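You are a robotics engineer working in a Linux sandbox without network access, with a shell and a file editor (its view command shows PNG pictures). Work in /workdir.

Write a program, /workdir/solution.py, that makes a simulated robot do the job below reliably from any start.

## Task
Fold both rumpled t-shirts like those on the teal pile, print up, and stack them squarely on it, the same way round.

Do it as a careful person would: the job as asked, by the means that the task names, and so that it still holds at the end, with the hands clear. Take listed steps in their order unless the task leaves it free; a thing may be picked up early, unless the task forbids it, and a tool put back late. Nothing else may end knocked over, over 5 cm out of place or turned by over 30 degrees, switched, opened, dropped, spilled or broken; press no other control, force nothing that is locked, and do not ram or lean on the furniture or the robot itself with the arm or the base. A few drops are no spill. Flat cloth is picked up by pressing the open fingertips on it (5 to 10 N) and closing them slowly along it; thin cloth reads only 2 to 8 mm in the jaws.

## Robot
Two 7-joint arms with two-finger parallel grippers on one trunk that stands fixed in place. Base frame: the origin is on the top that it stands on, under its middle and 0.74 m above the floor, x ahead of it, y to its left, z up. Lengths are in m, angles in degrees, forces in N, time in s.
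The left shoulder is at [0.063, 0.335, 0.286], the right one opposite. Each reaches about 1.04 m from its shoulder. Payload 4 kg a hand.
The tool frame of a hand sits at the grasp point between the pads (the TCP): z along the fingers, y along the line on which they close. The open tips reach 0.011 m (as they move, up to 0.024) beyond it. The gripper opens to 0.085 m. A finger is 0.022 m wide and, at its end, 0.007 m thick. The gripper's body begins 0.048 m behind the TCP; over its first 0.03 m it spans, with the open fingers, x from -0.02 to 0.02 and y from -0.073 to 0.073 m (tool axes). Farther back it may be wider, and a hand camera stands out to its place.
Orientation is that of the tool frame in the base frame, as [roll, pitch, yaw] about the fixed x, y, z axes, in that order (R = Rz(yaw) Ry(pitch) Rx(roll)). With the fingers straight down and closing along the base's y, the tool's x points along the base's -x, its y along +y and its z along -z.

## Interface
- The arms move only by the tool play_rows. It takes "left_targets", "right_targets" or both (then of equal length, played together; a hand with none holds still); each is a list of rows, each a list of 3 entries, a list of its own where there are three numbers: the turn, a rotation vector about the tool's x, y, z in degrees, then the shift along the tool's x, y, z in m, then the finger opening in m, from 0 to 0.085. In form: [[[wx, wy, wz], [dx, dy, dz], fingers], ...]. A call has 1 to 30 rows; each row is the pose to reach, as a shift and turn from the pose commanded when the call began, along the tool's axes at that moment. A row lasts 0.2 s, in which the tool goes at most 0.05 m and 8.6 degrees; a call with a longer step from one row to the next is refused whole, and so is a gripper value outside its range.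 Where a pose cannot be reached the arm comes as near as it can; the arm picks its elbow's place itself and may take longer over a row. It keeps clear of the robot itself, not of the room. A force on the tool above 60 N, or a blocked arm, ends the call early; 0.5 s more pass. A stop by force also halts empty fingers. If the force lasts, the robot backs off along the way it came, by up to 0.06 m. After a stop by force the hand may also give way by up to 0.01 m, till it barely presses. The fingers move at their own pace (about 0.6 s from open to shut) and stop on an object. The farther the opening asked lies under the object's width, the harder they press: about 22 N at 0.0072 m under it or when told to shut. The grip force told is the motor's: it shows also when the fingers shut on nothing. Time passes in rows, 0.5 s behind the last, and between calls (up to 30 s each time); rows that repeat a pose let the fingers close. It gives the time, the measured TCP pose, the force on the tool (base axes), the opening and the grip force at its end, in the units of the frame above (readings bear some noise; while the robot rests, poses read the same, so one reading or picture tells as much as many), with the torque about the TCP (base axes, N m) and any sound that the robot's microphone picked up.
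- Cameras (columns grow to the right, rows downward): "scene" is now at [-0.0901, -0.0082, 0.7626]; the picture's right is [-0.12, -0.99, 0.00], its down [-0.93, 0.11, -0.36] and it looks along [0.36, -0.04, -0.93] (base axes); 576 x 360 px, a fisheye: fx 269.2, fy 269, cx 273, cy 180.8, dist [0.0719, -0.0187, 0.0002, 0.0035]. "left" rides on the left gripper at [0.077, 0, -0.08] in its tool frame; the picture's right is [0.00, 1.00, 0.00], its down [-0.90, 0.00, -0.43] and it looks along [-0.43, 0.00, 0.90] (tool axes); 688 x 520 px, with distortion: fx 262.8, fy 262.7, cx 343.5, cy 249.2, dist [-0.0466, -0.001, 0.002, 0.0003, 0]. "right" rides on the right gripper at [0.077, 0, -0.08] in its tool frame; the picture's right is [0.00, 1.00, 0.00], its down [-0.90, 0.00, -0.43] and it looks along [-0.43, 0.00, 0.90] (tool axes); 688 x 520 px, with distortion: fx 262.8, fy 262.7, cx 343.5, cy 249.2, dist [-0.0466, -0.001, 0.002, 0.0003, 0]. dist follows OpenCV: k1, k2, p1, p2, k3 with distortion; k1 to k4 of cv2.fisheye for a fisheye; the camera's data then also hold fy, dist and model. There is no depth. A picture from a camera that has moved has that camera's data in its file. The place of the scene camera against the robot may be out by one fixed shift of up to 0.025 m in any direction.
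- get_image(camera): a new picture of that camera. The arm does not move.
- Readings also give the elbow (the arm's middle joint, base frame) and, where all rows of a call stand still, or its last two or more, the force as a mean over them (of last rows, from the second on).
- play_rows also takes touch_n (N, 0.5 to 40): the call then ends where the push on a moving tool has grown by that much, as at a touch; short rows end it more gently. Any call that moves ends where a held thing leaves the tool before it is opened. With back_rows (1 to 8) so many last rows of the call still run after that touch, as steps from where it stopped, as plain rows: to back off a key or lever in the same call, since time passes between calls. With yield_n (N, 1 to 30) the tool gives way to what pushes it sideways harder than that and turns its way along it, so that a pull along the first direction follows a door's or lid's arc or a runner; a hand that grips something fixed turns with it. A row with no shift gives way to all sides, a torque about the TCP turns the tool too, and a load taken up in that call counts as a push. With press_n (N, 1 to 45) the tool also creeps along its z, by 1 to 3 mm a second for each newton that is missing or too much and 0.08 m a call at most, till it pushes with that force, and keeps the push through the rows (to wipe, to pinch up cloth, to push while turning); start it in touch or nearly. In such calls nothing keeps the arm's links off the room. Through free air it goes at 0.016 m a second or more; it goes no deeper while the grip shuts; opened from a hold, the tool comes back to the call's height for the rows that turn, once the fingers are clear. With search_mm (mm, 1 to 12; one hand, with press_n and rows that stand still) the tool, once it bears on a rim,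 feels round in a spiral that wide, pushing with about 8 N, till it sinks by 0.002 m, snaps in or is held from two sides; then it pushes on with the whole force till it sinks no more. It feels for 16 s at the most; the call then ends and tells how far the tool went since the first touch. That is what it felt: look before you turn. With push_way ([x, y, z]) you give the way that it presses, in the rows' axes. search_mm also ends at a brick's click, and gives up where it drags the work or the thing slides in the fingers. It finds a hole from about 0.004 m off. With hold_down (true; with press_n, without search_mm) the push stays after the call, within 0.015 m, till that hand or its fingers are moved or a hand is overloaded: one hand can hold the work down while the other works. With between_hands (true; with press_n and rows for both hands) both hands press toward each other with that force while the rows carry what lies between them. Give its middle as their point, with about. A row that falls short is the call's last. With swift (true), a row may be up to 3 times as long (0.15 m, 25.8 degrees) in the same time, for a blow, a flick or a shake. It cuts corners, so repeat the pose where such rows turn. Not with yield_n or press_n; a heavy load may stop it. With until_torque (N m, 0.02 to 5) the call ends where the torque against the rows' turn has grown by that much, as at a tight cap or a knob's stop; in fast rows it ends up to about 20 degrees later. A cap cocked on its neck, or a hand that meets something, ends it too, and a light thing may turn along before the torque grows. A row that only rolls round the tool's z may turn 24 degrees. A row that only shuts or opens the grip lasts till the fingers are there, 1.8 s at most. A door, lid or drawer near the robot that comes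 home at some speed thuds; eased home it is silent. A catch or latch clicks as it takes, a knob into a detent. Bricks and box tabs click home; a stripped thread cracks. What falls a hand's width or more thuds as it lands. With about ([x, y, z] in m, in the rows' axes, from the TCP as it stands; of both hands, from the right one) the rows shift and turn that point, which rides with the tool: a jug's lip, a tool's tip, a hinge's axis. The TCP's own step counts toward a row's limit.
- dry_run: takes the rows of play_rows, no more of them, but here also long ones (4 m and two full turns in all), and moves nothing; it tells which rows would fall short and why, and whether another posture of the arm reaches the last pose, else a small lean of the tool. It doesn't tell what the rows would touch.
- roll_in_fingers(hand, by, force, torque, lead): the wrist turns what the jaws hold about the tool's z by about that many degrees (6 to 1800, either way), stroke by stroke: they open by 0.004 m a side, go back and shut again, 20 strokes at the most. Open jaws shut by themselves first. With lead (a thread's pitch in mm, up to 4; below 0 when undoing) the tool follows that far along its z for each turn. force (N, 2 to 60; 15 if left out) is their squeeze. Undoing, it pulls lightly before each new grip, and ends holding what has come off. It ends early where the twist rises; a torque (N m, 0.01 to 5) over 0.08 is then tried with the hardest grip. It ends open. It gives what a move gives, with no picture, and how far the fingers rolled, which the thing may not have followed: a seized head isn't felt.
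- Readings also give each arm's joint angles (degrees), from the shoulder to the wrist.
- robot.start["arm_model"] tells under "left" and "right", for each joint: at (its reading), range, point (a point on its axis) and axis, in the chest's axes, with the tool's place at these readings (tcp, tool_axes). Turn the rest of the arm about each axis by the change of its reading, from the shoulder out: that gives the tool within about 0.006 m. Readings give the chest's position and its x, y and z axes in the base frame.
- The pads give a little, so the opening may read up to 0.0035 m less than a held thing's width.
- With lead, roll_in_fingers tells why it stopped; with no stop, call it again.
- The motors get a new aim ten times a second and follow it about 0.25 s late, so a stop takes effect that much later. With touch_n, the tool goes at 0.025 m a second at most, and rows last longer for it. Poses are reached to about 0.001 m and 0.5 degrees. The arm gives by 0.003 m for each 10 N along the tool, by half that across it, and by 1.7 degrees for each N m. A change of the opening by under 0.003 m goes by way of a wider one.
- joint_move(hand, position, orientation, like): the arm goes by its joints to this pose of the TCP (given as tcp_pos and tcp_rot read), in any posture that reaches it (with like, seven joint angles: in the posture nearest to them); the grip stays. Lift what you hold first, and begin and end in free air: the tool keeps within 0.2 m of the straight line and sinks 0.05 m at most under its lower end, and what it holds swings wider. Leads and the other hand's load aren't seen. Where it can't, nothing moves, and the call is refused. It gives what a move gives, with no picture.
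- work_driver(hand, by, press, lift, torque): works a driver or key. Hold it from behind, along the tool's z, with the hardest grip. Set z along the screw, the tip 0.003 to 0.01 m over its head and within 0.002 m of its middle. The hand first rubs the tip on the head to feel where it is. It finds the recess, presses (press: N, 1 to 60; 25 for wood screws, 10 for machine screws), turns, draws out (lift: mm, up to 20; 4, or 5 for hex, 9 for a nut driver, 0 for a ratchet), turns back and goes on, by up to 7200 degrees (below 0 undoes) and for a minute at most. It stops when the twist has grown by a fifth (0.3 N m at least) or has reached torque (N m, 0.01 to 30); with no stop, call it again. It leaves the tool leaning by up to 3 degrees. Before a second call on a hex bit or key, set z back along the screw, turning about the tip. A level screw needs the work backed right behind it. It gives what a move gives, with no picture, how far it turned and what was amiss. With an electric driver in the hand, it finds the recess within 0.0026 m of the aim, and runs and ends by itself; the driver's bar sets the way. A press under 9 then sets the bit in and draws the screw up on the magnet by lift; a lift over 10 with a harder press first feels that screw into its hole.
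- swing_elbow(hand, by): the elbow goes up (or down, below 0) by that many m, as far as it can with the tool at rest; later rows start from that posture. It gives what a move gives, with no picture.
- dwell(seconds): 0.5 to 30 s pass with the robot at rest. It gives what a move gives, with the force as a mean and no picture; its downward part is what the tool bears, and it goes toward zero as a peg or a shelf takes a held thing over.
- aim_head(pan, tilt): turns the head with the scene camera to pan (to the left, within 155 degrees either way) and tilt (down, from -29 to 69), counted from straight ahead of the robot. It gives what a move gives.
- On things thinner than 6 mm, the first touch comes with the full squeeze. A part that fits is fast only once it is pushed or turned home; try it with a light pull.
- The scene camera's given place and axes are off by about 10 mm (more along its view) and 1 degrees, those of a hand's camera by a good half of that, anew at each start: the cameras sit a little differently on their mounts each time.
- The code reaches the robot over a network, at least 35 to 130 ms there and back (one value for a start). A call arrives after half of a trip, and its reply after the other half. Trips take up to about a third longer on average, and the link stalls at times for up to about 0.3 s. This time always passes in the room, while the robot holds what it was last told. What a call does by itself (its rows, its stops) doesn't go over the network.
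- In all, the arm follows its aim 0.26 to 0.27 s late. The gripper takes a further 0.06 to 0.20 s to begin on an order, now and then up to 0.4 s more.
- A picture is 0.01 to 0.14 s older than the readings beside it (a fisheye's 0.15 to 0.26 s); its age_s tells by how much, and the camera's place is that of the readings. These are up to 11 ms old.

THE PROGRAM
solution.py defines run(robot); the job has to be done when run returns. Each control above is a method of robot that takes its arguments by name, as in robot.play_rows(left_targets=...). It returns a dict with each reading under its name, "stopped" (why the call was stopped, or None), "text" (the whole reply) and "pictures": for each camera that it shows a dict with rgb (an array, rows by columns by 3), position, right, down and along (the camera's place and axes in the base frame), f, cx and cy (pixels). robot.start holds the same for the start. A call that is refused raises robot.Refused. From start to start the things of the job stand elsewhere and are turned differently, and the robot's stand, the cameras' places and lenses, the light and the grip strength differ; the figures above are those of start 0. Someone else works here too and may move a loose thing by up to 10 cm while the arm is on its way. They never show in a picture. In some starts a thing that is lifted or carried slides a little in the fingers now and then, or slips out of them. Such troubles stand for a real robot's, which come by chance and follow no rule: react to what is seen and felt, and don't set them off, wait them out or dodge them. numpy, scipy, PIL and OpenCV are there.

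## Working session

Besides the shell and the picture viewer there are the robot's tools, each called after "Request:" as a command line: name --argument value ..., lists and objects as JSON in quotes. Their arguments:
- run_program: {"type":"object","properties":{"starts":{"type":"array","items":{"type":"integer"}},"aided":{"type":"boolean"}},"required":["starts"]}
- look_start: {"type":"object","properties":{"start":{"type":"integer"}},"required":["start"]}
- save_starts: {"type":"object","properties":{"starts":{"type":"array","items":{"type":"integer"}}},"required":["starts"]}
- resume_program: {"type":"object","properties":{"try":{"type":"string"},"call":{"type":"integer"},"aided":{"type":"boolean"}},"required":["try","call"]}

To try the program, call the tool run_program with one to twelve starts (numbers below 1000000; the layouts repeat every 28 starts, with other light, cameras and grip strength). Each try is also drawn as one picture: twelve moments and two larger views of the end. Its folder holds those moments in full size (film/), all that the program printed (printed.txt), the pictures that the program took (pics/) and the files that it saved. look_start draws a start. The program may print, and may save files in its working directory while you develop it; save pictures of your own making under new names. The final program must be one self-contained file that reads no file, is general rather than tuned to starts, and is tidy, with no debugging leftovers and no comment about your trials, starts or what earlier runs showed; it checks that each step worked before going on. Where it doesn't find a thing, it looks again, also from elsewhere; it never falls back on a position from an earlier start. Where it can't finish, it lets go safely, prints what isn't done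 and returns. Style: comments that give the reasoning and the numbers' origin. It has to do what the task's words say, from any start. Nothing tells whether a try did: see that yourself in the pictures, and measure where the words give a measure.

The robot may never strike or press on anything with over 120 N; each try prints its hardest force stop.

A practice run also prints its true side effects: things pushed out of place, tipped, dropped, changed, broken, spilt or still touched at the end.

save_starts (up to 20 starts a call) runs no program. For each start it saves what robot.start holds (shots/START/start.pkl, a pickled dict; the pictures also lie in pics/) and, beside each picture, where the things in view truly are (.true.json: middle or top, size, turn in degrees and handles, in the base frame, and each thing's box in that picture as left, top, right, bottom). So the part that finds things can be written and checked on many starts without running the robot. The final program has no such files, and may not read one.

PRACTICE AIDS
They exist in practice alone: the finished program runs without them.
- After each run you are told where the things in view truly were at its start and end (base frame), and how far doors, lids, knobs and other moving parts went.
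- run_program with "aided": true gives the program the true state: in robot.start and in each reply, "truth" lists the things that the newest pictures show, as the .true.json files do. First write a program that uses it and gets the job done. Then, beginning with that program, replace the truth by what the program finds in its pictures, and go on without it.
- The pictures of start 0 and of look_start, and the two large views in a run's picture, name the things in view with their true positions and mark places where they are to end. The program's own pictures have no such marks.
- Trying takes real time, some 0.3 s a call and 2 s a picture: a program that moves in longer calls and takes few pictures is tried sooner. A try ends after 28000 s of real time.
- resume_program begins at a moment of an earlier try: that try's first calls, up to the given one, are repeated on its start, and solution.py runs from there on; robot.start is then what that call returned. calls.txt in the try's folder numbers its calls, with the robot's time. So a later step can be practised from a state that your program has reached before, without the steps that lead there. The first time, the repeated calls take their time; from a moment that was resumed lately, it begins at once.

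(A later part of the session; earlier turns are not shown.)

```bash
cd /workdir; cat src/c_job.py | head -520
```

```text
# --------------------------------------------------------------------------- the job

PINCH_GAP = 0.04                # gathers a ridge of 2 cm, deep enough to hold
EDGE_GAP = 0.03                 # for folding a side in, which needs less of a hold
PINCH_PRESS = 7.0               # the middle of the 5 to 10 N that the cloth wants
HOVER = 0.055                   # over the highest rumple
EMPTY = 0.0008                  # jaws that read less hold no cloth, or too little
HANG_HEIGHT = 0.45              # a shirt of 0.4 hangs free from here
HEM_TO_EDGE = 0.05              # leaves room between the hands and the wall
LOOK_HEIGHT = 0.42              # a hand camera takes in a whole shirt from here
PACKET_THICKNESS = 0.022        # a folded shirt, as those of the pile
PINCH_PULL = 0.01               # how far a pinch draws the cloth behind it in
ASIDE = np.array([0, 0.08])     # room left of the work place, for drawing sleeves out
TUCKED = 0.7
MOST_STEPS = 30                 # for one shirt, which needs 8 when all goes well


@dataclass
class Spot:
    """Where to pinch, and the direction from the inner finger to the outer one."""
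    point: np.ndarray
    outward: float
    gap: float = PINCH_GAP
    roll: float = 0.0


@dataclass
class Shirt:
    """A shirt as one picture shows it."""
    view: View
    mask: np.ndarray

    @property
    def print(self):
        return self.view.print & self.mask


@dataclass
class Progress:
    """What has been done to the shirt in hand, as far as a picture cannot tell."""
    stage: str = "rumpled"      # then open, flat or drawn, folded, stacked
    drawings: int = 0           # how often it has been drawn sideways
    sides_in: frozenset = frozenset()


def edge_spot(mask, start, outward, within=0.0, roll=0.0):
    """A pinch with the outer finger at the cloth's edge, or that far within it."""
    point = edge_along(mask, start, outward) - (within + PINCH_GAP / 2) * unit(outward)
    return Spot(point, outward, roll=roll)


def either_hand(spots):
    """All ways to share the spots out between the hands."""
    return [dict(zip(hands, spots)) for hands in itertools.permutations((LEFT, RIGHT), len(spots))]


def side_edges(mask, frame, side):
    """The points of one side's edge at the sleeve and just short of the hem."""
    local = frame.to_local(MAP[mask]) * [1, side]
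    upper = local[local[:, 0] < 0]
    sleeve = np.clip(upper[upper[:, 1] > upper[:, 1].max() - 0.025, 0].mean(), -0.12, -0.04)
    return np.array([edge_along(mask, frame.to_table([along, 0]), frame.heading + 90 * side)
                     for along in (sleeve, HALF_LENGTH - 0.02)])


def sleeve_share(mask, frame, side):
    """How much of a sleeve stands out beside the body, from 0 to about 1."""
    along, across = (frame.to_local(MAP[mask]) * [1, side]).T
    return area((along < 0.03) & (across > HALF_BODY + 0.005)) / SLEEVE_AREA


def corner_choices(left, right):
    """Ways to pinch two corners: best along the line between them, which keeps it straight."""
    outward = bearing(left - right)
    # A hand can only lean across its closing line, as a long reach needs.
    return [[{LEFT: Spot(left, outward + turn), RIGHT: Spot(right, outward + 180)} for turn in turns]
            for turns in ([0], [90, 60, 120])]


def fold_arc(poses, hands, targets, height, turn=0.0):
    """Stations that turn the held edge over to the targets.

    A half circle about the crease would keep the cloth taut and drag it; a fifth lower
    leaves it slack.
    """
    end = altered(poses, hands, xy=targets, z=height, roll=0, yaw=poses[list(hands), YAW] + turn)
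    radius = np.linalg.norm((end - poses)[:, :Z], axis=1) / 2
    stations = []
    for angle in np.linspace(0, np.pi, 9 + int(radius.max() / 0.03))[1:]:
        station = poses + (end - poses) * (1 - np.cos(angle)) / 2
        station[list(hands), Z] += np.maximum(0.8 * radius[list(hands)], 0.022) * np.sin(angle)
        stations.append(station)
    return stations


def abreast(poses, centre, height, span, heading=0.0):
    """Both hands side by side, a span apart, facing the heading."""
    return altered(poses, xy=centre + np.outer(SIDES, unit(heading + 90)) * span / 2,
                   z=height, yaw=180 + heading, roll=0)


def span_of(poses):
    return np.linalg.norm(poses[LEFT, :Z] - poses[RIGHT, :Z])


class Job:
    def __init__(self, robot):
        self.robot, self.room = robot, Room()
        self.arms = Arms(robot, self.room)
        self.mounts = np.zeros((2, 6))
        self.top = None         # the pile's top shirt when it was last seen
        self.holding = []
        self.setbacks = 0       # since the last step that worked
        self.stacked = 0
        self.faults = []

    # ---- looking

    def view(self, hand, height=CLOTH_HEIGHT):
        picture = self.robot.get_image(camera=HANDS[hand])["pictures"][HANDS[hand]]
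        return View(picture, self.mounts[hand], height, self.room.far_edge if self.top else np.inf)

    @staticmethod
    def look_pose(point, height=LOOK_HEIGHT):
        """A pose that has the point in the middle of the picture's free part.

        That part looks straight down at a lean of 7; the camera is 0.07 ahead of the tips.
        Nearer to the robot than 0.24 the wrist cannot bend enough, so the hand leans.
        """
        x = max(point[0] - 0.05, 0.24)
        lean = 7 - np.degrees(np.arctan2(x + 0.07 - point[0], height + 0.1))
        return np.array([x, point[1], height, 180, 5 * round(lean / 5), 0, 0.085])

    def work_centre(self):
        """The middle of the free place, left of the pile, where shirts are laid out."""
        pile = self.room.pile
        return np.array([self.room.far_edge - HEM_TO_EDGE - HALF_LENGTH,
                         pile.centre[1] + pile.width / 2 + HALF_BODY + 0.06])

    def rest_pose(self):
        """The left camera over the work place and the right one over the pile."""
        return np.array([self.look_pose(self.work_centre()), self.look_pose(self.room.pile.centre, 0.27)])

    def survey(self):
        """Find the pile and the table's far edge, and calibrate the cameras on the pile."""
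        arms, room = self.arms, self.room
        start = np.array([[0.36, y, 0.4, 180, 10, 0, 0.085] for y in (0.1, -0.35)])
        # Draw back before turning, or the cameras would swing into the wall.
        arms.play([altered(arms.pose, xy=start[:, :Z])])
        arms.square_up()
        arms.play([start])
        for shift in ([0, 0], [-0.1, 0], [0, -0.15], [0, 0.15]):
            arms.travel(altered(start, xy=start[:, :Z] + shift))
            views = [self.view(hand, 0.04) for hand in (LEFT, RIGHT)]
            found = folded_shirts(views[RIGHT]) or folded_shirts(views[LEFT])
            if found:
                break
        else:
            raise Stuck("the pile was not found")
        room.pile, room.pile_top = found[0], 0.04
        room.far_edge = self.far_edge(views[LEFT].picture) - 0.01      # not calibrated yet
        self.calibrate(views)
        room.far_edge = self.far_edge(views[LEFT].picture)
        self.top = self.look_at_pile()
        room.pile = replace(self.top)

    def far_edge(self, picture):
        table = ndi.binary_opening(View(picture, self.mounts[LEFT], 0).table, iterations=2)
        ahead = np.abs(MAP[0, :, 1] - picture["position"][1]) < 0.15
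        return np.median(np.where(table, MAP[..., 0], 0)[:, ahead].max(0))

    def calibrate(self, views):
        """Find how the hand cameras sit on their mounts, and the pile's height.

        The pile's flower is seen from several sides and heights; the mounts are right
        when all lines of sight meet. That takes errors of about 9 mm down to 2.
        """
        arms, room = self.arms, self.room
        sightings = list(enumerate(views))
        aside = np.array([0.33, min(room.pile.centre[1] - 0.35, -0.5), 0.3, 180, 0, 0, 0.085])
        for offset, height, yaw, lean in (((0, 0.1), 0.3, 265, -10), ((-0.07, 0.08), 0.16, 180, 0),
                                          ((-0.02, 0.02), 0.3, 110, 20)):
            try:
                arms.travel(np.array([[*(room.pile.centre + offset), height, yaw, lean, 0, 0.085], aside]))
                sightings.append((LEFT, self.view(LEFT, 0.04)))
            except Setback:
                continue
        arms.travel(self.rest_pose())
        sightings.append((RIGHT, self.view(RIGHT, 0.04)))

        rays = []
        for hand, view in sightings:
            flower = view.flower_near(room.pile.centre, 0.08)
            if flower is not None and sample(depth_map(view.seen), flower) > 0.02:
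                position, axes = camera_pose(view.picture, self.mounts[hand])
                rays.append((hand, view.picture, ([*flower, view.height] - position) @ axes))
        spread = np.array([0.004] * 3 + [0.008] * 3)    # the mounts' stated play, per axis

        def misses(values):
            mounts, flower = values[:12].reshape(2, 6), values[12:]
            errors = [(mounts / spread).ravel(), [(flower[2] - 0.04) / 0.006]]
            for hand, picture, ray in rays:
                position, axes = camera_pose(picture, mounts[hand])
                sight = axes @ ray
                hit = position + sight * (flower[2] - position[2]) / sight[2]
                errors.append((hit - flower)[:2] / 0.0006)      # a third of a pixel
            return np.concatenate(errors)

        result = least_squares(misses, [0] * 12 + [*room.pile.centre, 0.04], x_scale=0.01)
        if np.abs(result.fun).max() < 5:        # else the pile moved meanwhile
            self.mounts, room.pile_top = result.x[:12].reshape(2, 6), result.x[14]

    def look_at_pile(self):
        """The frame of the pile's top shirt."""
        room = self.room
        for shift in ([0, 0], [-0.06, -0.06], [0.03, -0.1]):
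            poses = self.rest_pose()
            poses[RIGHT, :Z] += shift
            self.arms.travel(poses)
            # The outline is that of the top shirt's rounded side, half its thickness down.
            for top in folded_shirts(self.view(RIGHT, room.pile_top - PACKET_THICKNESS / 2)):
                if np.linalg.norm(top.centre - room.pile.centre) < 0.13:    # it may be moved by 0.1
                    return top
        raise Setback("the pile does not show a folded shirt")

    def track_pile(self):
        """Move the pile's frame as its top shirt has moved since the last look.

        So both shirts are aimed at the pile as it was given, and errors do not add up.
        """
        pile, before, self.top = self.room.pile, self.top, self.look_at_pile()
        pile.centre = self.top.to_table(before.to_local(pile.centre))
        pile.heading += wrap(self.top.heading - before.heading)

    def look_at_shirt(self, places):
        """The first loose shirt seen from over one of the places, in full view."""
        for place in places:
            for _ in range(3):
                hand = LEFT if place[1] > self.room.pile.centre[1] + 0.1 else RIGHT
                poses = self.rest_pose()
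                poses[hand] = self.look_pose(place)
                if hand == LEFT and place[1] < poses[RIGHT, Y] + 0.22:
                    poses[RIGHT, Y] = place[1] - 0.22
                self.arms.travel(poses)
                self.arms.square_up()
                view = self.view(hand)
                found = blobs(view.cloth & ~self.hidden_by_pile(view), SHIRT_AREA)
                if not found:
                    break
                shirt = Shirt(view, min(found, key=lambda blob: np.linalg.norm(middle(blob) - place)))
                cut = depth_map(view.seen)[shirt.mask].min() < 2 * CELL
                centre = (MAP[shirt.mask].min(0) + MAP[shirt.mask].max(0)) / 2
                if not cut or np.linalg.norm(centre - place) < 0.02:
                    return shirt
                place = centre
            else:
                return shirt
        raise Stuck("no loose shirt was found")

    def hidden_by_pile(self, view):
        """The cells that the pile covers in a view of the table top."""
        camera = view.picture["position"]
        covered = [self.room.pile.outside(MAP + (camera[:2] - MAP) * height / camera[2]) < 0.02
                   for height in np.linspace(0, self.room.pile_top, 3)]
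        return np.any(covered, 0)

    # ---- taking hold and letting go

    def take(self, shirt, choices, route):
        """Pinch the shirt at the first of the choices from which the route can be run.

        A choice maps hands to spots; route gives the stations that follow the pinch.
        Returns the choice taken.
        """
        # After a setback the next best way is tried.
        ways = list(itertools.islice(self.pinch_ways(choices, route), self.setbacks + 1))
        if not ways:
            raise OutOfReach("the cloth is out of reach")
        spots, down, way = ways[-1]
        hands = list(spots)
        self.arms.play(way)
        if not self.setbacks:       # a high heap can look moved every time
            self.check_unmoved(shirt, hands[0])
        self.pinch(down, hands)
        for _ in range(2):
            missed = [hand for hand in hands if self.arms.width(hand) < EMPTY]
            if missed:      # try again, a little farther into the cloth
                for hand in missed:
                    down[hand, :Z] -= 0.008 * unit(spots[hand].outward)
                lifted = altered(self.arms.pose, missed, z=0.025)
                self.arms.play([lifted, altered(lifted, missed, gap=down[missed, GAP])], missed)
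                self.pinch(down, missed)
        self.holding = hands
        self.check_hold()
        return spots

    def pinch_ways(self, choices, route):
        """Spots, the poses at them and the way there: group by group, the cheapest first."""
        for group in choices:
            plans = [(self.plan_pinch(spots, yaws, route), spots) for spots in group
                     for yaws in itertools.product((90, 270), repeat=len(spots))]
            for plan, spots in sorted((pair for pair in plans if pair[0]), key=lambda pair: pair[0].cost):
                down = next(poses for poses in plan.path if poses[list(spots), Z].max() < 1e-6)
                way = self.arms.way_to(altered(down, spots, z=HOVER))
                if way.fits:
                    yield spots, down, way.path[1:]

    def plan_pinch(self, spots, near_yaws, route):
        """The plan for pinching with each hand turned one of the two possible ways."""
        down = self.rest_pose()
        down[:, Y], down[:, Z] = (0.36, -0.42), 0.25    # where an idle hand waits
        down[:, X] = 0.4
        for (hand, spot), near_yaw in zip(spots.items(), near_yaws):
            # The fingers close along yaw + 90; a positive roll lowers the one at yaw - 90.
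            yaw = near_yaw + (spot.outward + 90 - near_yaw + 90) % 180 - 90
            roll = spot.roll * unit(spot.outward) @ unit(yaw - 90)
            down[hand] = [*spot.point, 0, yaw, 0, roll, spot.gap]
            if abs(yaw - 180 - bearing(spot.point - SHOULDERS[hand, :2])) > 150:
                return None
        stations = [altered(down, spots, z=HOVER), down, *route(down, spots)]
        plan = plan_leans(stations, self.room, keep_first=False)
        plan.cost += np.sum(((down[:, YAW] - 180) / 50) ** 2)       # far from the joint's stops
        return plan if plan.fits else None

    def check_unmoved(self, shirt, hand):
        """Make sure from close by that nobody has moved the shirt since it was seen."""
        view = self.view(hand)
        depth = depth_map(shirt.mask)
        close = np.linalg.norm(MAP - self.arms.pose[hand, :Z], axis=-1) < 0.1
        close &= shirt.view.seen & ~self.hidden_by_pile(view)
        # Rumples seen at a slant shift the outline by up to 2 cm.
        if area(close & ((view.table & (depth > 0.015)) | (view.teal & (depth < -0.02)))) > 0.0006:
            raise Setback("the shirt has moved")

    def pinch(self, down, hands):
        """Press the open fingertips on the cloth and close them slowly along it."""
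        # A leaning or rolled fingertip touches with its corner, that much earlier.
        corner = (0.011 * np.abs(np.sin(np.radians(down[hands, LEAN])))
                  + down[hands, GAP] / 2 * np.abs(np.sin(np.radians(down[hands, ROLL]))))
        self.arms.play([altered(down, hands, z=corner + 0.003)], hands, shift=0.025)
        here = self.arms.pose.copy()
        # Rows that only close the grip would each wait for the fingers, so these also
        # turn the hand by a trifle: two rows to build up the push, five to close.
        closing = [altered(here, hands, gap=here[hands, GAP] * (1 - row / 5), yaw=here[hands, YAW] + 0.6 * row)
                   for row in range(1, 6)]
        shut = [altered(here, hands, gap=0, yaw=here[hands, YAW] + turn) for turn in (1.5, 0)]
        self.arms.play([here, here, *closing, *shut], hands, press_n=PINCH_PRESS)

    def check_hold(self):
        if any(self.arms.width(hand) < EMPTY / 4 for hand in self.holding):
            raise Setback("a hand holds no cloth")

    def carry(self, stations):
        self.arms.follow(stations)
        self.check_hold()

    def let_go(self):
        """Open the fingers a little, so that they do not drag the cloth, and lift them."""
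        hands, self.holding = self.holding, []
        opened = altered(self.arms.pose, hands, gap=0.035)
        self.arms.play([opened, opened, altered(opened, hands, z=opened[hands, Z] + 0.05)], hands)

    def move_cloth(self, shirt, choices, route):
        spots = self.take(shirt, choices, route)
        self.carry(route(self.arms.pose, spots))
        self.let_go()

    def stretch(self, limit):
        """Move the hands apart until the edge between them is taut."""
        poses = self.arms.pose.copy()
        across = (poses[LEFT, :Z] - poses[RIGHT, :Z]) / span_of(poses)
        wide = altered(poses, xy=poses[:, :Z] + np.outer(SIDES, across) * (limit - span_of(poses)) / 2)
        # A pinch holds about 6 N; the stop comes late enough to add 1 N to this.
        self.arms.play([wide], shift=0.005, touch_n=1.5)
        self.check_hold()
        return span_of(self.arms.pose) - 0.006

    def put_down(self):
        """After a setback, lay what the hands still hold on the work place."""
        arms = self.arms
        held = [hand for hand in self.holding if arms.width(hand) >= EMPTY / 4]
        if held:
            poses = arms.pose.copy()
            # Across the line between the hands: toward the robot, or away from the pile.
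            way = unit(bearing(poses[LEFT, :Z] - poses[RIGHT, :Z]) + 90)
            way *= 0.1 * np.sign(way @ [-1, 0.5])
            over = self.work_centre() + poses[:, :Z] - poses[:, :Z].mean(0)
            high = altered(poses, z=HANG_HEIGHT)
            routes = [[high, altered(high, xy=over - way), altered(high, xy=over - way, z=0.3),
                       altered(poses, xy=over + way, z=0.04)]] if poses[held, Z].max() > 0.15 else []
            for route in routes + [[altered(poses, held, z=np.minimum(poses[held, Z], self.room.pile_top + 0.03))]]:
                with contextlib.suppress(Setback):
                    arms.follow(route)
                    break
        if self.holding:
            with contextlib.suppress(Setback):
                self.let_go()

    # ---- opening a shirt

    def lift_route(self, poses, start):
        """Stations that take a pinched shirt up and hang it over the start point."""
        centre, span = poses[:, :Z].mean(0), max(span_of(poses) - 0.02, 0.17)
        stations = [altered(poses, z=0.08)]
        if centre[1] < self.room.pile.centre[1] + 0.1:
            # From beyond the pile, pass between it and the head pole.
            lane = (self.room.pile.centre[0] - self.room.pile.length / 2) / 2 + 0.06
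            across = np.outer(SIDES, [0, span / 2])
            stations += [altered(poses, xy=[lane, min(centre[1] + 0.1, -0.3)] + across, z=0.3),
                         altered(poses, xy=[lane, -0.25] + across, z=HANG_HEIGHT + 0.02),
                         abreast(poses, np.array([lane + 0.03, start[1]]), HANG_HEIGHT + 0.02, span)]
        else:
            stations.append(abreast(poses, (centre + start) / 2, 0.33, span))
        return stations + [abreast(poses, start, HANG_HEIGHT, span)]

    def collar_choices(self, shirt):
        """Pairs of corners at the collar end, in the hands that turn the print to the robot."""
        centre = middle(shirt.mask)
        parts = blobs(shirt.view.purple & shirt.mask, 0.0002) or blobs(shirt.print, 0.0001)
        # Face down, only the outline tells where the collar is; in doubt it is toward
        # the robot, where every laying puts it.
        headings = [bearing(centre - middle(parts[0]))] if parts else range(0, 360, 45)
        frame, _ = min((fit_shirt(shirt.mask, heading, [HALF_BODY] * 2) for heading in headings),
                       key=lambda fit: np.abs(fit[1]).mean() - 0.004 * unit(fit[0].heading)[0])
        chest = middle(parts[0]) if parts else frame.to_table([-0.11, 0])
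        way = bearing(chest - centre)
        # Shoulders and sleeves are within 0.21 of the chest. The wider apart and the
        # nearer to the collar end two corners are, the more surely the rest falls open.
        corners = [corner for corner in hull_corners(shirt.mask) if np.linalg.norm(corner - chest) < 0.21]
        pairs = [pair for pair in itertools.combinations(corners, 2) if np.linalg.norm(pair[0] - pair[1]) > 0.14]
        pairs = sorted(pairs, key=lambda pair: -np.linalg.norm(pair[0] - pair[1]) - 0.6 * np.mean(pair, 0) @ unit(way))[:3]
        if area(shirt.mask) > 0.085:    # three quarters open: the outline shows the shoulders
            pairs.insert(0, frame.to_table([[neck_line(HALF_BODY), side * HALF_BODY] for side in SIDES]))
        to_left = unit(way + (90 if parts else -90))
        for pair in pairs:
            yield from corner_choices(*sorted((inside_corner(shirt.mask, corner) for corner in pair),
                                              key=lambda point: -point @ to_left))
        # Where the arms would have to cross, hanging it by a side makes a quarter turn first.
        for side in SIDES:
            yield from corner_choices(*sorted(end_corners(shirt.mask, way + 90 * side), key=lambda point: -point[1]))

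    def draw_nearer(self, shirt):
        """Drag a shirt that two hands cannot reach 0.1 toward a place where they can."""
        points, pile = MAP[shirt.mask], self.room.pile
        beyond_pile = points[:, 1].mean() < pile.centre[1]
        way = bearing((pile.centre - 0.22 if beyond_pile else self.work_centre()) - points.mean(0))
        point = inside_corner(shirt.mask, points[(points @ unit(way)).argmax()])

        def route(poses, spots):
            return [altered(poses, spots, z=0.02), altered(poses, spots, xy=point + 0.1 * unit(way), z=0.02)]

        choices = [[{hand: Spot(point, way + turn)} for hand in (LEFT, RIGHT) for turn in (0, 90)]]
        self.move_cloth(shirt, choices, route)

    def open_up(self, shirt):
        """Hang the shirt from two corners of its collar end and lay it down hem first.

        It is laid toward the robot, so that the print goes down and the hem lies open
        at the far side.
        """
        work = self.work_centre()
        start = work + [0.16, 0.01]
        self.take(shirt, self.collar_choices(shirt), lambda poses, _: self.lift_route(poses, start))
        self.carry(self.lift_route(self.arms.pose, start))
        span = self.stretch(0.36)
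        # The last 0.07 of the way drag the hem, which rolls out corners tucked under it.
        self.carry([abreast(self.arms.pose, work + [ahead, 0.01], height, span)
                    for ahead, height in ((0.17, 0.38), (0.09, 0.27), (-0.16, 0.045), (-0.19, 0.015))])
        self.let_go()

    def spread(self, shirt, corners):
        """Hang the shirt from the corners of its hem and lay it down collar first."""
        work = self.work_centre()
        start = work - [0.13, 0]
        self.take(shirt, corner_choices(*corners), lambda poses, _: self.lift_route(poses, start))
        self.carry(self.lift_route(self.arms.pose, start))
        span = self.stretch(0.32)
        # The hands go a little farther ahead than they sink, which keeps the cloth smooth.
        self.carry([abreast(self.arms.pose, work + [ahead, 0], height, span)
                    for ahead, height in ((-0.21, 0.41), (-0.2, 0.35), (-0.07, 0.245), (0.135, 0.036), (0.184, 0.011))])
        self.let_go()

    def draw_side(self, shirt, frame, side, hung):
        """Take the shirt by one side and draw it that way, which opens the other side.

        Dragging rolls out a sleeve that is tucked under. What is doubled over on top only
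        falls open when the shirt is hung. It goes left of the work place, or back onto it.
        """
        edges = side_edges(shirt.mask, frame, side)
        if hung:        # from nearer to the shoulder, or the collar end would sag into a pleat
            edges[0] = frame.to_table([-0.115, side * 0.175])
        points = np.array([inside_corner(shirt.mask, edge) for edge in edges])
        goal = Frame(self.work_centre() + ASIDE * (side == 1), 0)
        held = frame.to_local(points)
        hang = side * held[:, 1] + HALF_SPAN
        # The free sleeve lands short and is dragged out; the right arm reaches to y = 0.37.
        short = np.clip(0.37 + side * goal.centre[1] - HALF_SPAN, 0, 0.06)

        def route(poses, spots):
            def station(back, height):
                return altered(poses, spots, xy=goal.to_table(held - np.outer(back, [0, side])), z=height,
                               yaw=poses[list(spots), YAW] - frame.heading)

            if not hung:
                return [altered(poses, spots, z=0.015), station(0, 0.011)]
            return [altered(poses, spots, z=0.06), station(0.55 * hang, 0.8 * hang),
                    station(hang + short, hang + 0.04), station(hang + short - 0.01, hang),
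                    station(hang + short / 2 - 0.09, hang - 0.09), station(0.05, 0.035), station(0, 0.011)]

        turns, gap = ((0, -45, 45), PINCH_GAP) if hung else ((90, 45, -45, 0), EDGE_GAP)
        self.move_cloth(shirt, [either_hand([Spot(point, frame.heading + side * turn, gap) for point in points])
                                for turn in turns], route)

    # ---- folding

    def side_moves(self, shirt, frame, side):
        """Where sleeve and hem corner stand out beyond the crease, and where they are to go."""
        # The hem end is made narrower: its flaps then stay down, and it will not show.
```

```bash
cd /workdir; sed -n 520,700p src/c_job.py
```

```text
        # The hem end is made narrower: its flaps then stay down, and it will not show.
        creases = self.room.pile.width / 2 + np.array([0.002, -0.012])
        outward, moves = frame.heading + 90 * side, []
        # The bend of the fold takes up cloth: 0.012 of the body, 0.02 with the sleeve.
        for edge, crease, bend in zip(side_edges(shirt.mask, frame, side), creases, (0.02, 0.012)):
            spot = Spot(edge + (0.002 - EDGE_GAP / 2) * unit(outward), outward, EDGE_GAP)
            along, across = frame.to_local(spot.point)
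            # What ends at the fingertips is the cloth that was under the inner finger.
            held = side * across - EDGE_GAP / 2
            if held > crease:
                moves.append((spot, frame.to_table([along, side * (2 * crease + bend - held)])))
        return moves

    def fold_side(self, shirt, moves):
        """Turn the pinched edge in over the crease."""
        spots, targets = zip(*moves)
        self.move_cloth(shirt, [either_hand(spots)],
                        lambda poses, hands: fold_arc(poses, hands, np.array(targets), 0.014))

    def fold_half(self, shirt, frame, half_width):
        """Turn the collar end over onto the hem, which brings the print on top."""
        # The hands are turned with the slope of the shoulders, the more so where the left
        # arm has to lean away from its base.
        choices = [[{hand: edge_spot(shirt.mask, frame.to_table([-0.15, side * (half_width - inset)]),
                                     frame.heading + 180 - side * turn)
                     for hand, side, turn in zip((LEFT, RIGHT), SIDES, turns)}]
                   for inset in (0.027, 0.04) for turns in ((15, 15), (0, 0), (-15, 15), (30, 30))]

        def route(poses, spots):
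            local = frame.to_local(np.array([spot.point for spot in spots.values()]))
            # The held ridge of 0.02 and the fold's bend make the end go 0.03 less far.
            local[:, 0] = -local[:, 0].mean() - 0.03
            turns = [wrap(frame.heading + 180 - spot.outward) for spot in spots.values()]
            return fold_arc(poses, spots, frame.to_table(local), 0.018, turns)

        self.move_cloth(shirt, choices, route)

    def stack(self, shirt, packet):
        """Hang the folded shirt from its crease and lay it on the pile, collar first.

        Held there it cannot come undone, and hanging smooths the collar end.
        """
        pile, top = self.room.pile, self.room.pile_top
        # A roll of 4 degrees puts the outer fingertip 3 mm lower, round the fold's bulge.
        choices = [[{hand: edge_spot(shirt.mask, packet.to_table([0, side * (packet.width / 2 - inset)]),
                                     packet.heading + 180, within=0.003, roll=4)
                     for hand, side in enumerate(SIDES)}] for inset in (0.022, 0.035, 0.015)]

        def route(poses, spots):
            held = packet.to_local(np.array([spot.point for spot in spots.values()]))
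            hang = packet.length / 2 - held[:, 0].mean() - PINCH_PULL
            clear = top + hang + 0.04

            def station(frame, back, height):
                return altered(poses, xy=frame.to_table(held + [back, 0]), z=height, roll=0,
                               yaw=poses[:, YAW] + wrap(frame.heading - packet.heading))

            stations = [station(packet, 0.03, 0.08), station(packet, 0.6 * hang, 0.85 * hang),
                        station(packet, 0.7 * hang, clear), station(pile, hang + PINCH_PULL, clear)]
            # The hands sink more slowly than they move back at first, so that the collar
            # end trails on the pile and does not buckle.
            return stations + [station(pile, hang * (1 - part) + PINCH_PULL,
                                       top + 0.012 + (hang - 0.015) * (1 - part**1.5))
                               for part in np.linspace(0, 1, 9)]

        self.move_cloth(shirt, choices, route)
        self.room.pile_top += PACKET_THICKNESS

    # ---- one shirt from rumpled to stacked

    def as_packet(self, shirt):
        """The shirt's frame if it lies folded with the print up, else None."""
        pile = self.room.pile
        packet, depths = fit_frame(shirt.mask, Frame(middle(shirt.mask), 0, pile.length, pile.width),
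                                   rectangle, sized=True)
        in_size = abs(packet.length - pile.length) < 0.04 and abs(packet.width - pile.width) < 0.05
        return packet if in_size and np.abs(depths).mean() < 0.008 and area(shirt.print) > BEAR_AREA / 2 else None

    def fold_on(self, shirt, progress):
        """The next step for a shirt that lies face down; None if it does not lie right."""
        crease = self.room.pile.width / 2
        halves = [[HALF_BODY, crease] if side in progress.sides_in else [HALF_BODY] for side in SIDES]
        frame, depths = min((fit_shirt(shirt.mask, 0, pair) for pair in itertools.product(*halves)),
                            key=lambda fit: np.abs(fit[1]).mean())
        hem, left, right, neck = depths
        if area(shirt.print) > 0.0003 or max(np.abs(hem).mean(), np.abs(neck).mean()) > 0.015:
            return None
        # An open side that falls 0.015 short is doubled over; a folded one may be 0.025 in.
        doubled = [side for side, edge in zip(SIDES, (left, right))
                   if edge.mean() < (-0.025 if side in progress.sides_in else -0.015)]
        if not progress.sides_in and progress.drawings < 6:
            astray = frame.centre - self.work_centre()
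            # With less than half of it out, a sleeve would stick out of the folded shirt.
            tucked = progress.drawings < 3 and min(sleeve_share(shirt.mask, frame, side) for side in SIDES) < TUCKED
            if doubled or tucked or np.linalg.norm(astray) > 0.04 or abs(frame.heading) > 10:
                side = -doubled[0] if doubled else -1 if astray[1] > 0.03 else 1
                self.draw_side(shirt, frame, side, hung=bool(doubled))
                return Progress("drawn", progress.drawings + 1)
        if doubled:
            return None
        for side in (-1, 1):
            moves = self.side_moves(shirt, frame, side)
            if moves:
                self.fold_side(shirt, moves)
                return Progress("flat", sides_in=progress.sides_in | {side})
        # Fold along the strip's own middle line, from the hem end to the shoulders.
        off_middle = (left - right) / 2
        at_hem, at_shoulders = off_middle[:4].mean(), off_middle[-4:].mean()
        strip = Frame(frame.to_table([0, (at_hem + at_shoulders) / 2]),
                      frame.heading + np.degrees((at_hem - at_shoulders) / 0.22))
        self.fold_half(shirt, strip, crease + (left + right)[-4:].mean() / 2)
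        return replace(progress, stage="folded")

    def next_step(self, shirt, progress):
        """Do what the shirt's look calls for; returns the progress that should result."""
        if progress.stage in ("flat", "drawn", "folded"):
            packet = self.as_packet(shirt)
            if packet:
                self.track_pile()
                self.stack(shirt, packet)
                return Progress("stacked")
            after = self.fold_on(shirt, progress)
            if after:
                return after
        if progress.stage in ("open", "drawn"):
            corners = end_corners(shirt.mask, 0)
            if corners[0][1] - corners[1][1] > 0.12:    # half of a hem at the least
                self.spread(shirt, corners)
                return Progress("flat", progress.drawings)
        try:
            self.open_up(shirt)
        except OutOfReach:
            self.draw_nearer(shirt)
            return Progress()
        return Progress("open")

    def do_shirt(self, progress):
        elsewhere = np.array([(0.18, -0.55), (0.18, 0.15), (0.45, -0.6), (0.2, -0.2)])
        for _ in range(MOST_STEPS):
            try:
                shirt = self.look_at_shirt([self.work_centre(), *elsewhere])
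                progress, self.setbacks = self.next_step(shirt, progress), 0
            except Setback as setback:
                print(f"Setback: {setback}.")
                self.setbacks += 1
                if self.setbacks % 3 == 0 or (self.holding and progress.stage == "open"):
                    progress = Progress()
                self.put_down()
            if progress.stage == "stacked":
                self.stacked += 1
                return
        raise Stuck("a shirt would not lie right")

    def check_top(self):
        """See whether the shirt just laid matches the pile, to 0.025 and 10 degrees."""
        pile, top = self.room.pile, self.look_at_pile()
        offset, turn = np.linalg.norm(top.centre - pile.centre), abs(wrap(top.heading - pile.heading))
        if offset > 0.025 or turn > 10:
            self.faults.append(f"shirt {self.stacked} lies {100 * offset:.1f} cm and {turn:.0f} degrees off the pile")
        if max(abs(top.length - pile.length), abs(top.width - pile.width)) > 0.035:
            self.faults.append(f"shirt {self.stacked} is not folded to the pile's size")
        self.top = top


def run(robot):
    job = Job(robot)
    try:
        job.survey()
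        for _ in range(2):
            job.do_shirt(Progress())
            job.check_top()
    except (Stuck, Setback, robot.Refused) as reason:
        job.faults.append(f"the work ended with {job.stacked} of 2 shirts on the pile, because {reason}")
        job.put_down()
    for fault in job.faults:
        print(f"Not done: {fault}.")
```

```bash
cd /workdir; cat src/a_arms.py
```

```text
"""Fold two rumpled t-shirts, print up, and stack them on the pile of folded ones.

Each shirt is hung from two hands to open it, laid face down beside the pile, folded in
at both sides, folded collar to hem and carried onto the pile. Every step begins with a
new picture, which checks the step before it and decides what comes next.
Lengths are in m, angles in degrees, forces in N.
"""
import contextlib
import itertools
from dataclasses import dataclass, replace

import cv2
import numpy as np
from scipy import ndimage as ndi
from scipy.optimize import least_squares
from scipy.spatial.distance import cdist
from scipy.spatial.transform import Rotation


class Setback(Exception):
    """A step did not work out; the job goes on from a new look."""


class OutOfReach(Setback):
    """The hands cannot get to the cloth, or not on from there."""


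class Stuck(Exception):
    """The job cannot be finished."""


def unit(angle):
    return np.array([np.cos(np.radians(angle)), np.sin(np.radians(angle))])


def bearing(vector):
    return np.degrees(np.arctan2(vector[..., 1], vector[..., 0]))


def wrap(angle):
    return (angle + 180) % 360 - 180


# ------------------------------------------------------------------------------ arms

HANDS = ("left", "right")
LEFT, RIGHT = 0, 1
SIDES = np.array([1, -1])

# A hand's pose is seven numbers: the point between the fingertips, three angles and the
# opening. At yaw 180 the camera is on the far side and the fingers close along y. Lean
# turns the hand about the closing line, which keeps both tips level; roll lowers one.
X, Y, Z, YAW, LEAN, ROLL, GAP = range(7)
FINGERS_DOWN = np.diag([-1.0, 1.0, -1.0])
TIP = 0.024                     # fingertips beyond the TCP (data sheet)
WRIST, FOREARM, UPPER_ARM = 0.31, 0.314, 0.421      # from the arm model's joint points
SHOULDERS = np.array([[0.063, 0.335, 0.286], [0.063, -0.335, 0.286]])
POSTS = np.array([[0, 0], [0.06, 0.33], [0.06, -0.33]])     # head pole and arm bases
POST_RADIUS, POST_TOPS = 0.055, np.array([0.85, 0.34, 0.34])

# Balls (x, y, z, radius in the tool frame) that cover the fingers, their linkages, the
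# camera, the wrist's own camera housing and the body up to the wrist joint.
HAND_BALLS = np.array([
    [0, 0.03, -0.01, 0.016], [0, -0.03, -0.01, 0.016],
    [0, 0.047, -0.065, 0.023], [0, -0.047, -0.065, 0.023],
    [0.068, 0, -0.09, 0.03], [0.045, 0.025, -0.19, 0.03], [0.045, -0.025, -0.19, 0.03],
    [0, 0, -0.105, 0.04], [0, 0, -0.15, 0.046], [0, 0, -0.2, 0.046],
    [0, 0, -0.255, 0.048], [0, 0, -0.31, 0.055]])
LINK_STATIONS = np.array([0.33, 0.67, 1.0])         # balls along forearm and upper arm
RADII = np.r_[HAND_BALLS[:, 3], [0.052] * 6]
# How far apart the balls of the two arms must be. The robot picks the elbows' places, so
# links get 0.012 more, and 0.03 from a gripper, to which the robot gives a wide berth.
BERTHS = RADII[:, None] + RADII
BERTHS[12:] += np.where(np.arange(18) < 11, 0.03, 0.012)
BERTHS = np.maximum(BERTHS, BERTHS.T)
CLEARANCE = 0.01                # kept on top of that
LEANS = np.arange(-55.0, 56.0, 5.0)
ROW_SHIFT, ROW_TURN = 0.042, 8.0        # a little under what one row may do
TRAVEL_HEIGHT = 0.12            # over the pile with both shirts on it


def tool_axes(poses):
    turn = Rotation.from_euler("ZYX", poses[..., YAW:GAP].reshape(-1, 3), degrees=True)
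    return (turn.as_matrix() @ FINGERS_DOWN).reshape(*poses.shape[:-1], 3, 3)


def altered(poses, hands=(LEFT, RIGHT), **values):
    """A copy of both hands' poses with some entries (xy, z, yaw, ...) set anew."""
    columns = dict(xy=slice(X, Z), z=Z, yaw=YAW, lean=LEAN, roll=ROLL, gap=GAP)
    poses = poses.copy()
    for name, value in values.items():
        poses[list(hands), columns[name]] = value
    return poses


def subdivide(stations, shift=ROW_SHIFT):
    """Poses of both hands, a row apart, on straight lines through the stations."""
    path = [stations[0]]
    for start, end in zip(stations, stations[1:]):
        step = end - start
        rows = max(np.linalg.norm(step[:, :YAW], axis=1).max() / shift,
                   np.linalg.norm(step[:, YAW:GAP], axis=1).max() / ROW_TURN)
        rows = max(1, int(np.ceil(rows - 1e-6)))
        path += [start + step * row / rows for row in range(1, rows + 1)]


@dataclass
class Room:
    """What the arms have to keep clear of; the robot only keeps clear of itself."""
    far_edge: float = 0.55      # the wall stands right behind it; cautious until seen
    pile: "Frame" = None
    pile_top: float = 0.0


def elbow_for(hand, wrist):
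    """The elbow's place when it is as high as it can be."""
    span = np.linalg.norm(wrist - SHOULDERS[hand], axis=-1, keepdims=True)
    along = (wrist - SHOULDERS[hand]) / span
    up = np.array([0, 0, 1]) - along[..., 2:] * along
    up /= np.linalg.norm(up, axis=-1, keepdims=True)
    foot = np.minimum((UPPER_ARM**2 - FOREARM**2 + span**2) / (2 * span), UPPER_ARM)
    return SHOULDERS[hand] + foot * along + np.sqrt(UPPER_ARM**2 - foot**2) * up


def arm_balls(hand, poses, room):
    """The balls that cover an arm, and by how much (m) each pose breaks a limit."""
    axes = tool_axes(poses)
    tcp = poses[..., :YAW] - TIP * axes[..., 2]
    balls = tcp[..., None, :] + np.einsum("...ij,kj->...ki", axes, HAND_BALLS[:, :3])
    wrist, shoulder = tcp - WRIST * axes[..., 2], SHOULDERS[hand]
    span, elbow = np.linalg.norm(wrist - shoulder, axis=-1), elbow_for(hand, wrist)
    bend = np.degrees(np.arccos(np.clip(np.sum((wrist - elbow) * axes[..., 2], -1) / FOREARM, -1, 1)))
    twist = np.abs(poses[..., YAW] - 180 - bearing(wrist - shoulder))

    # Joint 4 allows spans of 0.245 to 0.735, joint 6 a bend of 117, joint 7 a twist of
    # 175, of which the elbow's swing takes some. A degree is counted as 3 mm.
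    excess = [0.258 - span, span - 0.715, 0.003 * (bend - 110), 0.003 * (twist - 150)]
    radii = HAND_BALLS[:, 3]
    excess.append((balls[..., 0] + radii - room.far_edge - 0.008).max(-1))
    to_posts = np.linalg.norm(balls[..., None, :2] - POSTS, axis=-1)
    into_posts = np.minimum(POST_RADIUS - to_posts, POST_TOPS - balls[..., 2:])
    excess.append((into_posts.max(-1) + radii + CLEARANCE).max(-1))
    floor = 0.015
    if room.pile is not None:
        over_pile = room.pile.outside(balls[..., 2:, :2]) < 0.7 * radii[2:]
        floor = np.where(over_pile, room.pile_top + 0.005, floor)
    excess.append((floor + radii[2:] - balls[..., 2:, 2]).max(-1))

    stations = LINK_STATIONS[:, None]
    forearm = wrist[..., None, :] + stations * (elbow - wrist)[..., None, :]
    upper_arm = elbow[..., None, :] + stations * (shoulder - elbow)[..., None, :]
    return np.concatenate([balls, forearm, upper_arm], -2), np.maximum(np.max(excess, 0), 0)


@dataclass
class Plan:
    path: np.ndarray
    cost: float
    excess: float

    @property
    def fits(self):
        return self.excess < 0.005      # the limits above hold that much in reserve


def plan_leans(stations, room, keep_first=True, keep_last=False):
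    """Choose both hands' lean along a path: in reach, clear, and as upright as may be.

    Dynamic programming over all pairs of leans, row by row.
    """
    path = subdivide(stations)
    rows, count = len(path), len(LEANS)
    poses = np.repeat(path[:, :, None], count, 2)
    poses[..., LEAN] = LEANS
    (left, left_excess), (right, right_excess) = (
        arm_balls(hand, poses[:, hand], room) for hand in (LEFT, RIGHT))
    gaps = np.empty((rows, count, count))
    for row in range(rows):
        apart = cdist(left[row].reshape(-1, 3), right[row].reshape(-1, 3))
        apart = apart.reshape(count, len(RADII), count, len(RADII))
        gaps[row] = (apart - BERTHS[:, None]).min(1).min(-1)
    excess = left_excess[:, :, None] + right_excess[:, None, :] + np.maximum(CLEARANCE - gaps, 0)
    # Leaning costs most down at the cloth, where the pads should meet it squarely.
    weight = np.where(path[..., Z] < 0.03, 1.0, 0.2)
    tilt = weight[..., None] * (LEANS / 20) ** 2
    cost = (2000 * excess + 20 * np.maximum(0.025 - gaps, 0)
            + tilt[:, LEFT, :, None] + tilt[:, RIGHT, None, :])
    for row, keep in ((0, keep_first), (-1, keep_last)):
        if keep:
            index = tuple(np.abs(LEANS - path[row, :, LEAN, None]).argmin(1))
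            cost[row] = np.inf
            cost[row][index] = 0
    change = np.abs(LEANS[:, None] - LEANS)
    change = np.where(change <= 15, 0.15 * (change / 5) ** 2, np.inf)
    for row in range(1, rows):
        best = (cost[row - 1][:, None, :] + change[:, :, None]).min(0)
        cost[row] += (best[:, :, None] + change).min(1)
    worst, step_cost = 0, 0
    for row in reversed(range(rows)):
        index = np.unravel_index((cost[row] + step_cost).argmin(), (count, count))
        step_cost = change[index[LEFT]][:, None] + change[index[RIGHT]]
        if row or not keep_first:
            path[row, :, LEAN] = LEANS[list(index)]
            worst = max(worst, excess[row][index])
    if keep_first:      # a path that begins outside a limit may work its way back in
        worst -= excess[0][index]
    return Plan(path, cost[-1].min(), worst if np.isfinite(cost[-1].min()) else np.inf)


class Arms:
    """Moves both hands along planned paths and knows what they were last told."""

    def __init__(self, robot, room):
        self.robot, self.room, self.reply = robot, room, robot.start
        self.pose = np.zeros((2, 7))
        for hand, name in enumerate(HANDS):
            # Joint 7 tells on which side of its stop the hand is, and so which way is free.
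            forearm = np.subtract(self.reply[name + "_tcp_pos"], self.reply[name + "_elbow"])
            yaw = 180 + bearing(forearm) - SIDES[hand] * self.reply[name + "_joint angles"][6]
            self.pose[hand] = self.measured(hand, yaw, min(self.width(hand), 0.085))

    def width(self, hand):
        return self.reply[HANDS[hand] + "_gripper_width"]

    def measured(self, hand, near_yaw, gap):
        """The pose that the hand is being sent to, as far as the readings tell."""
        name = HANDS[hand]
        axes = Rotation.from_euler("xyz", self.reply[name + "_tcp_rot"], degrees=True).as_matrix()
        yaw, lean, roll = Rotation.from_matrix(axes @ FINGERS_DOWN).as_euler("ZYX", degrees=True)
        give = np.array([0.00015, 0.00015, 0.0003]) * self.reply[name + "_wrist_force"]   # m per N
        tip = self.reply[name + "_tcp_pos"] + TIP * axes[:, 2] - give
        return np.array([*tip, near_yaw + wrap(yaw - near_yaw), lean, roll, gap])

    def play(self, stations, hands=(LEFT, RIGHT), shift=ROW_SHIFT, **options):
        """Go straight through the stations, without planning."""
        path = subdivide([self.pose, *stations], shift)[1:]
        for first in range(0, len(path), 30):
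            part, targets = path[first:first + 30], {}
            for hand in hands:
                start, axes = tool_axes(self.pose[hand]), tool_axes(part[:, hand])
                turns = Rotation.from_matrix(start.T @ axes).as_rotvec(degrees=True)
                shifts = (part[:, hand, :YAW] - TIP * axes[..., 2]
                          - self.pose[hand, :YAW] + TIP * start[:, 2]) @ start
                gaps = part[:, hand, GAP].clip(0, 0.085)
                targets[HANDS[hand] + "_targets"] = [
                    list(row) for row in zip(turns.tolist(), shifts.tolist(), gaps.tolist())]
            self.reply = self.robot.play_rows(**targets, **options)
            stopped, missed = self.reply["stopped"], 0
            for hand in hands:
                goal = part[-1, hand]
                now = self.measured(hand, part[:, hand, YAW].mean(), goal[GAP])
                miss = max(np.linalg.norm((now - goal)[:YAW]), 0.002 * np.abs(now - goal)[YAW:GAP].max())
                self.pose[hand] = now if stopped or options or miss > 0.003 else goal
                missed = max(missed, miss)
            if stopped and "touch_n" in options and "left the tool" not in stopped:
                return
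            if stopped:
                raise Setback(stopped)
            if missed > 0.025 and not options:
                raise Setback("an arm fell short of its goal")

    def follow(self, stations):
        """Go through the stations with whatever lean they need."""
        plan = plan_leans([self.pose, *stations], self.room)
        if not plan.fits:
            raise Setback("the path is out of reach")
        self.play(plan.path[1:])

    def way_to(self, goal):
        """A plan for empty hands: both at once, else one by one, else by a detour."""
        first = altered(self.pose, z=np.maximum(self.pose[:, Z], TRAVEL_HEIGHT))
        last = altered(goal, z=np.maximum(goal[:, Z], TRAVEL_HEIGHT))
        apart = altered(last, xy=[[0.38, 0.25], [0.38, -0.25]], z=0.2, yaw=180, roll=0)
        ways = [[]]
        for lead, other in ((LEFT, RIGHT), (RIGHT, LEFT)):
            halfway, aside = first.copy(), apart.copy()
            halfway[lead], aside[lead] = last[lead], last[lead]
            ways += [[halfway], [aside]]
        plans = []
        for way in ways + [[apart]]:
            stations = [self.pose, first, *way, last, goal]
            stations = [self.pose] + [now for before, now in zip(stations, stations[1:]) if (now != before).any()]
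            plans.append(plan_leans(stations, self.room, keep_last=True))
            plans[-1].path[-1] = goal
            if plans[-1].fits:
                break
        return min(plans, key=lambda plan: plan.excess)

    def travel(self, goal):
        """Take empty hands to the goal, unless they are there."""
        if np.abs(goal - self.pose)[:, :YAW].max() > 0.004 or np.abs(goal - self.pose)[:, YAW:GAP].max() > 2:
            plan = self.way_to(goal)
            if plan.excess > 0.02:      # rather use up the margins than be stuck
                raise Setback("there is no clear way for the hands")
            self.play(plan.path[1:])

    def square_up(self):
        """Bring each arm back into an upright plane, with the hand staying where it is.

        The elbow drifts sideways from move to move, until joint 1 runs into its stop.
        """
        for hand, name in enumerate(HANDS):
            joints = self.reply[name + "_joint angles"]
            if abs(joints[2]) < 30:
                continue
            wrist = self.pose[hand, :YAW] - (TIP + WRIST) * tool_axes(self.pose[hand])[:, 2]
            reach = wrist - SHOULDERS[hand]
            elbow = elbow_for(hand, wrist)
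            upper, fore = (np.degrees(np.arctan2(link[:2] @ unit(bearing(reach)), link[2]))
                           for link in (elbow - SHOULDERS[hand], wrist - elbow))
            like = [-SIDES[hand] * bearing(reach), upper, 0, fore - upper, 0, 180 - fore,
                    SIDES[hand] * (180 + bearing(reach) - self.pose[hand, YAW])]
            try:
                self.reply = self.robot.joint_move(hand=name, position=self.reply[name + "_tcp_pos"],
                                                   orientation=self.reply[name + "_tcp_rot"],
                                                   like=[float(angle) for angle in like])
            except self.robot.Refused:
                continue
            self.pose[hand] = self.measured(hand, self.pose[hand, YAW], self.pose[hand, GAP])
```

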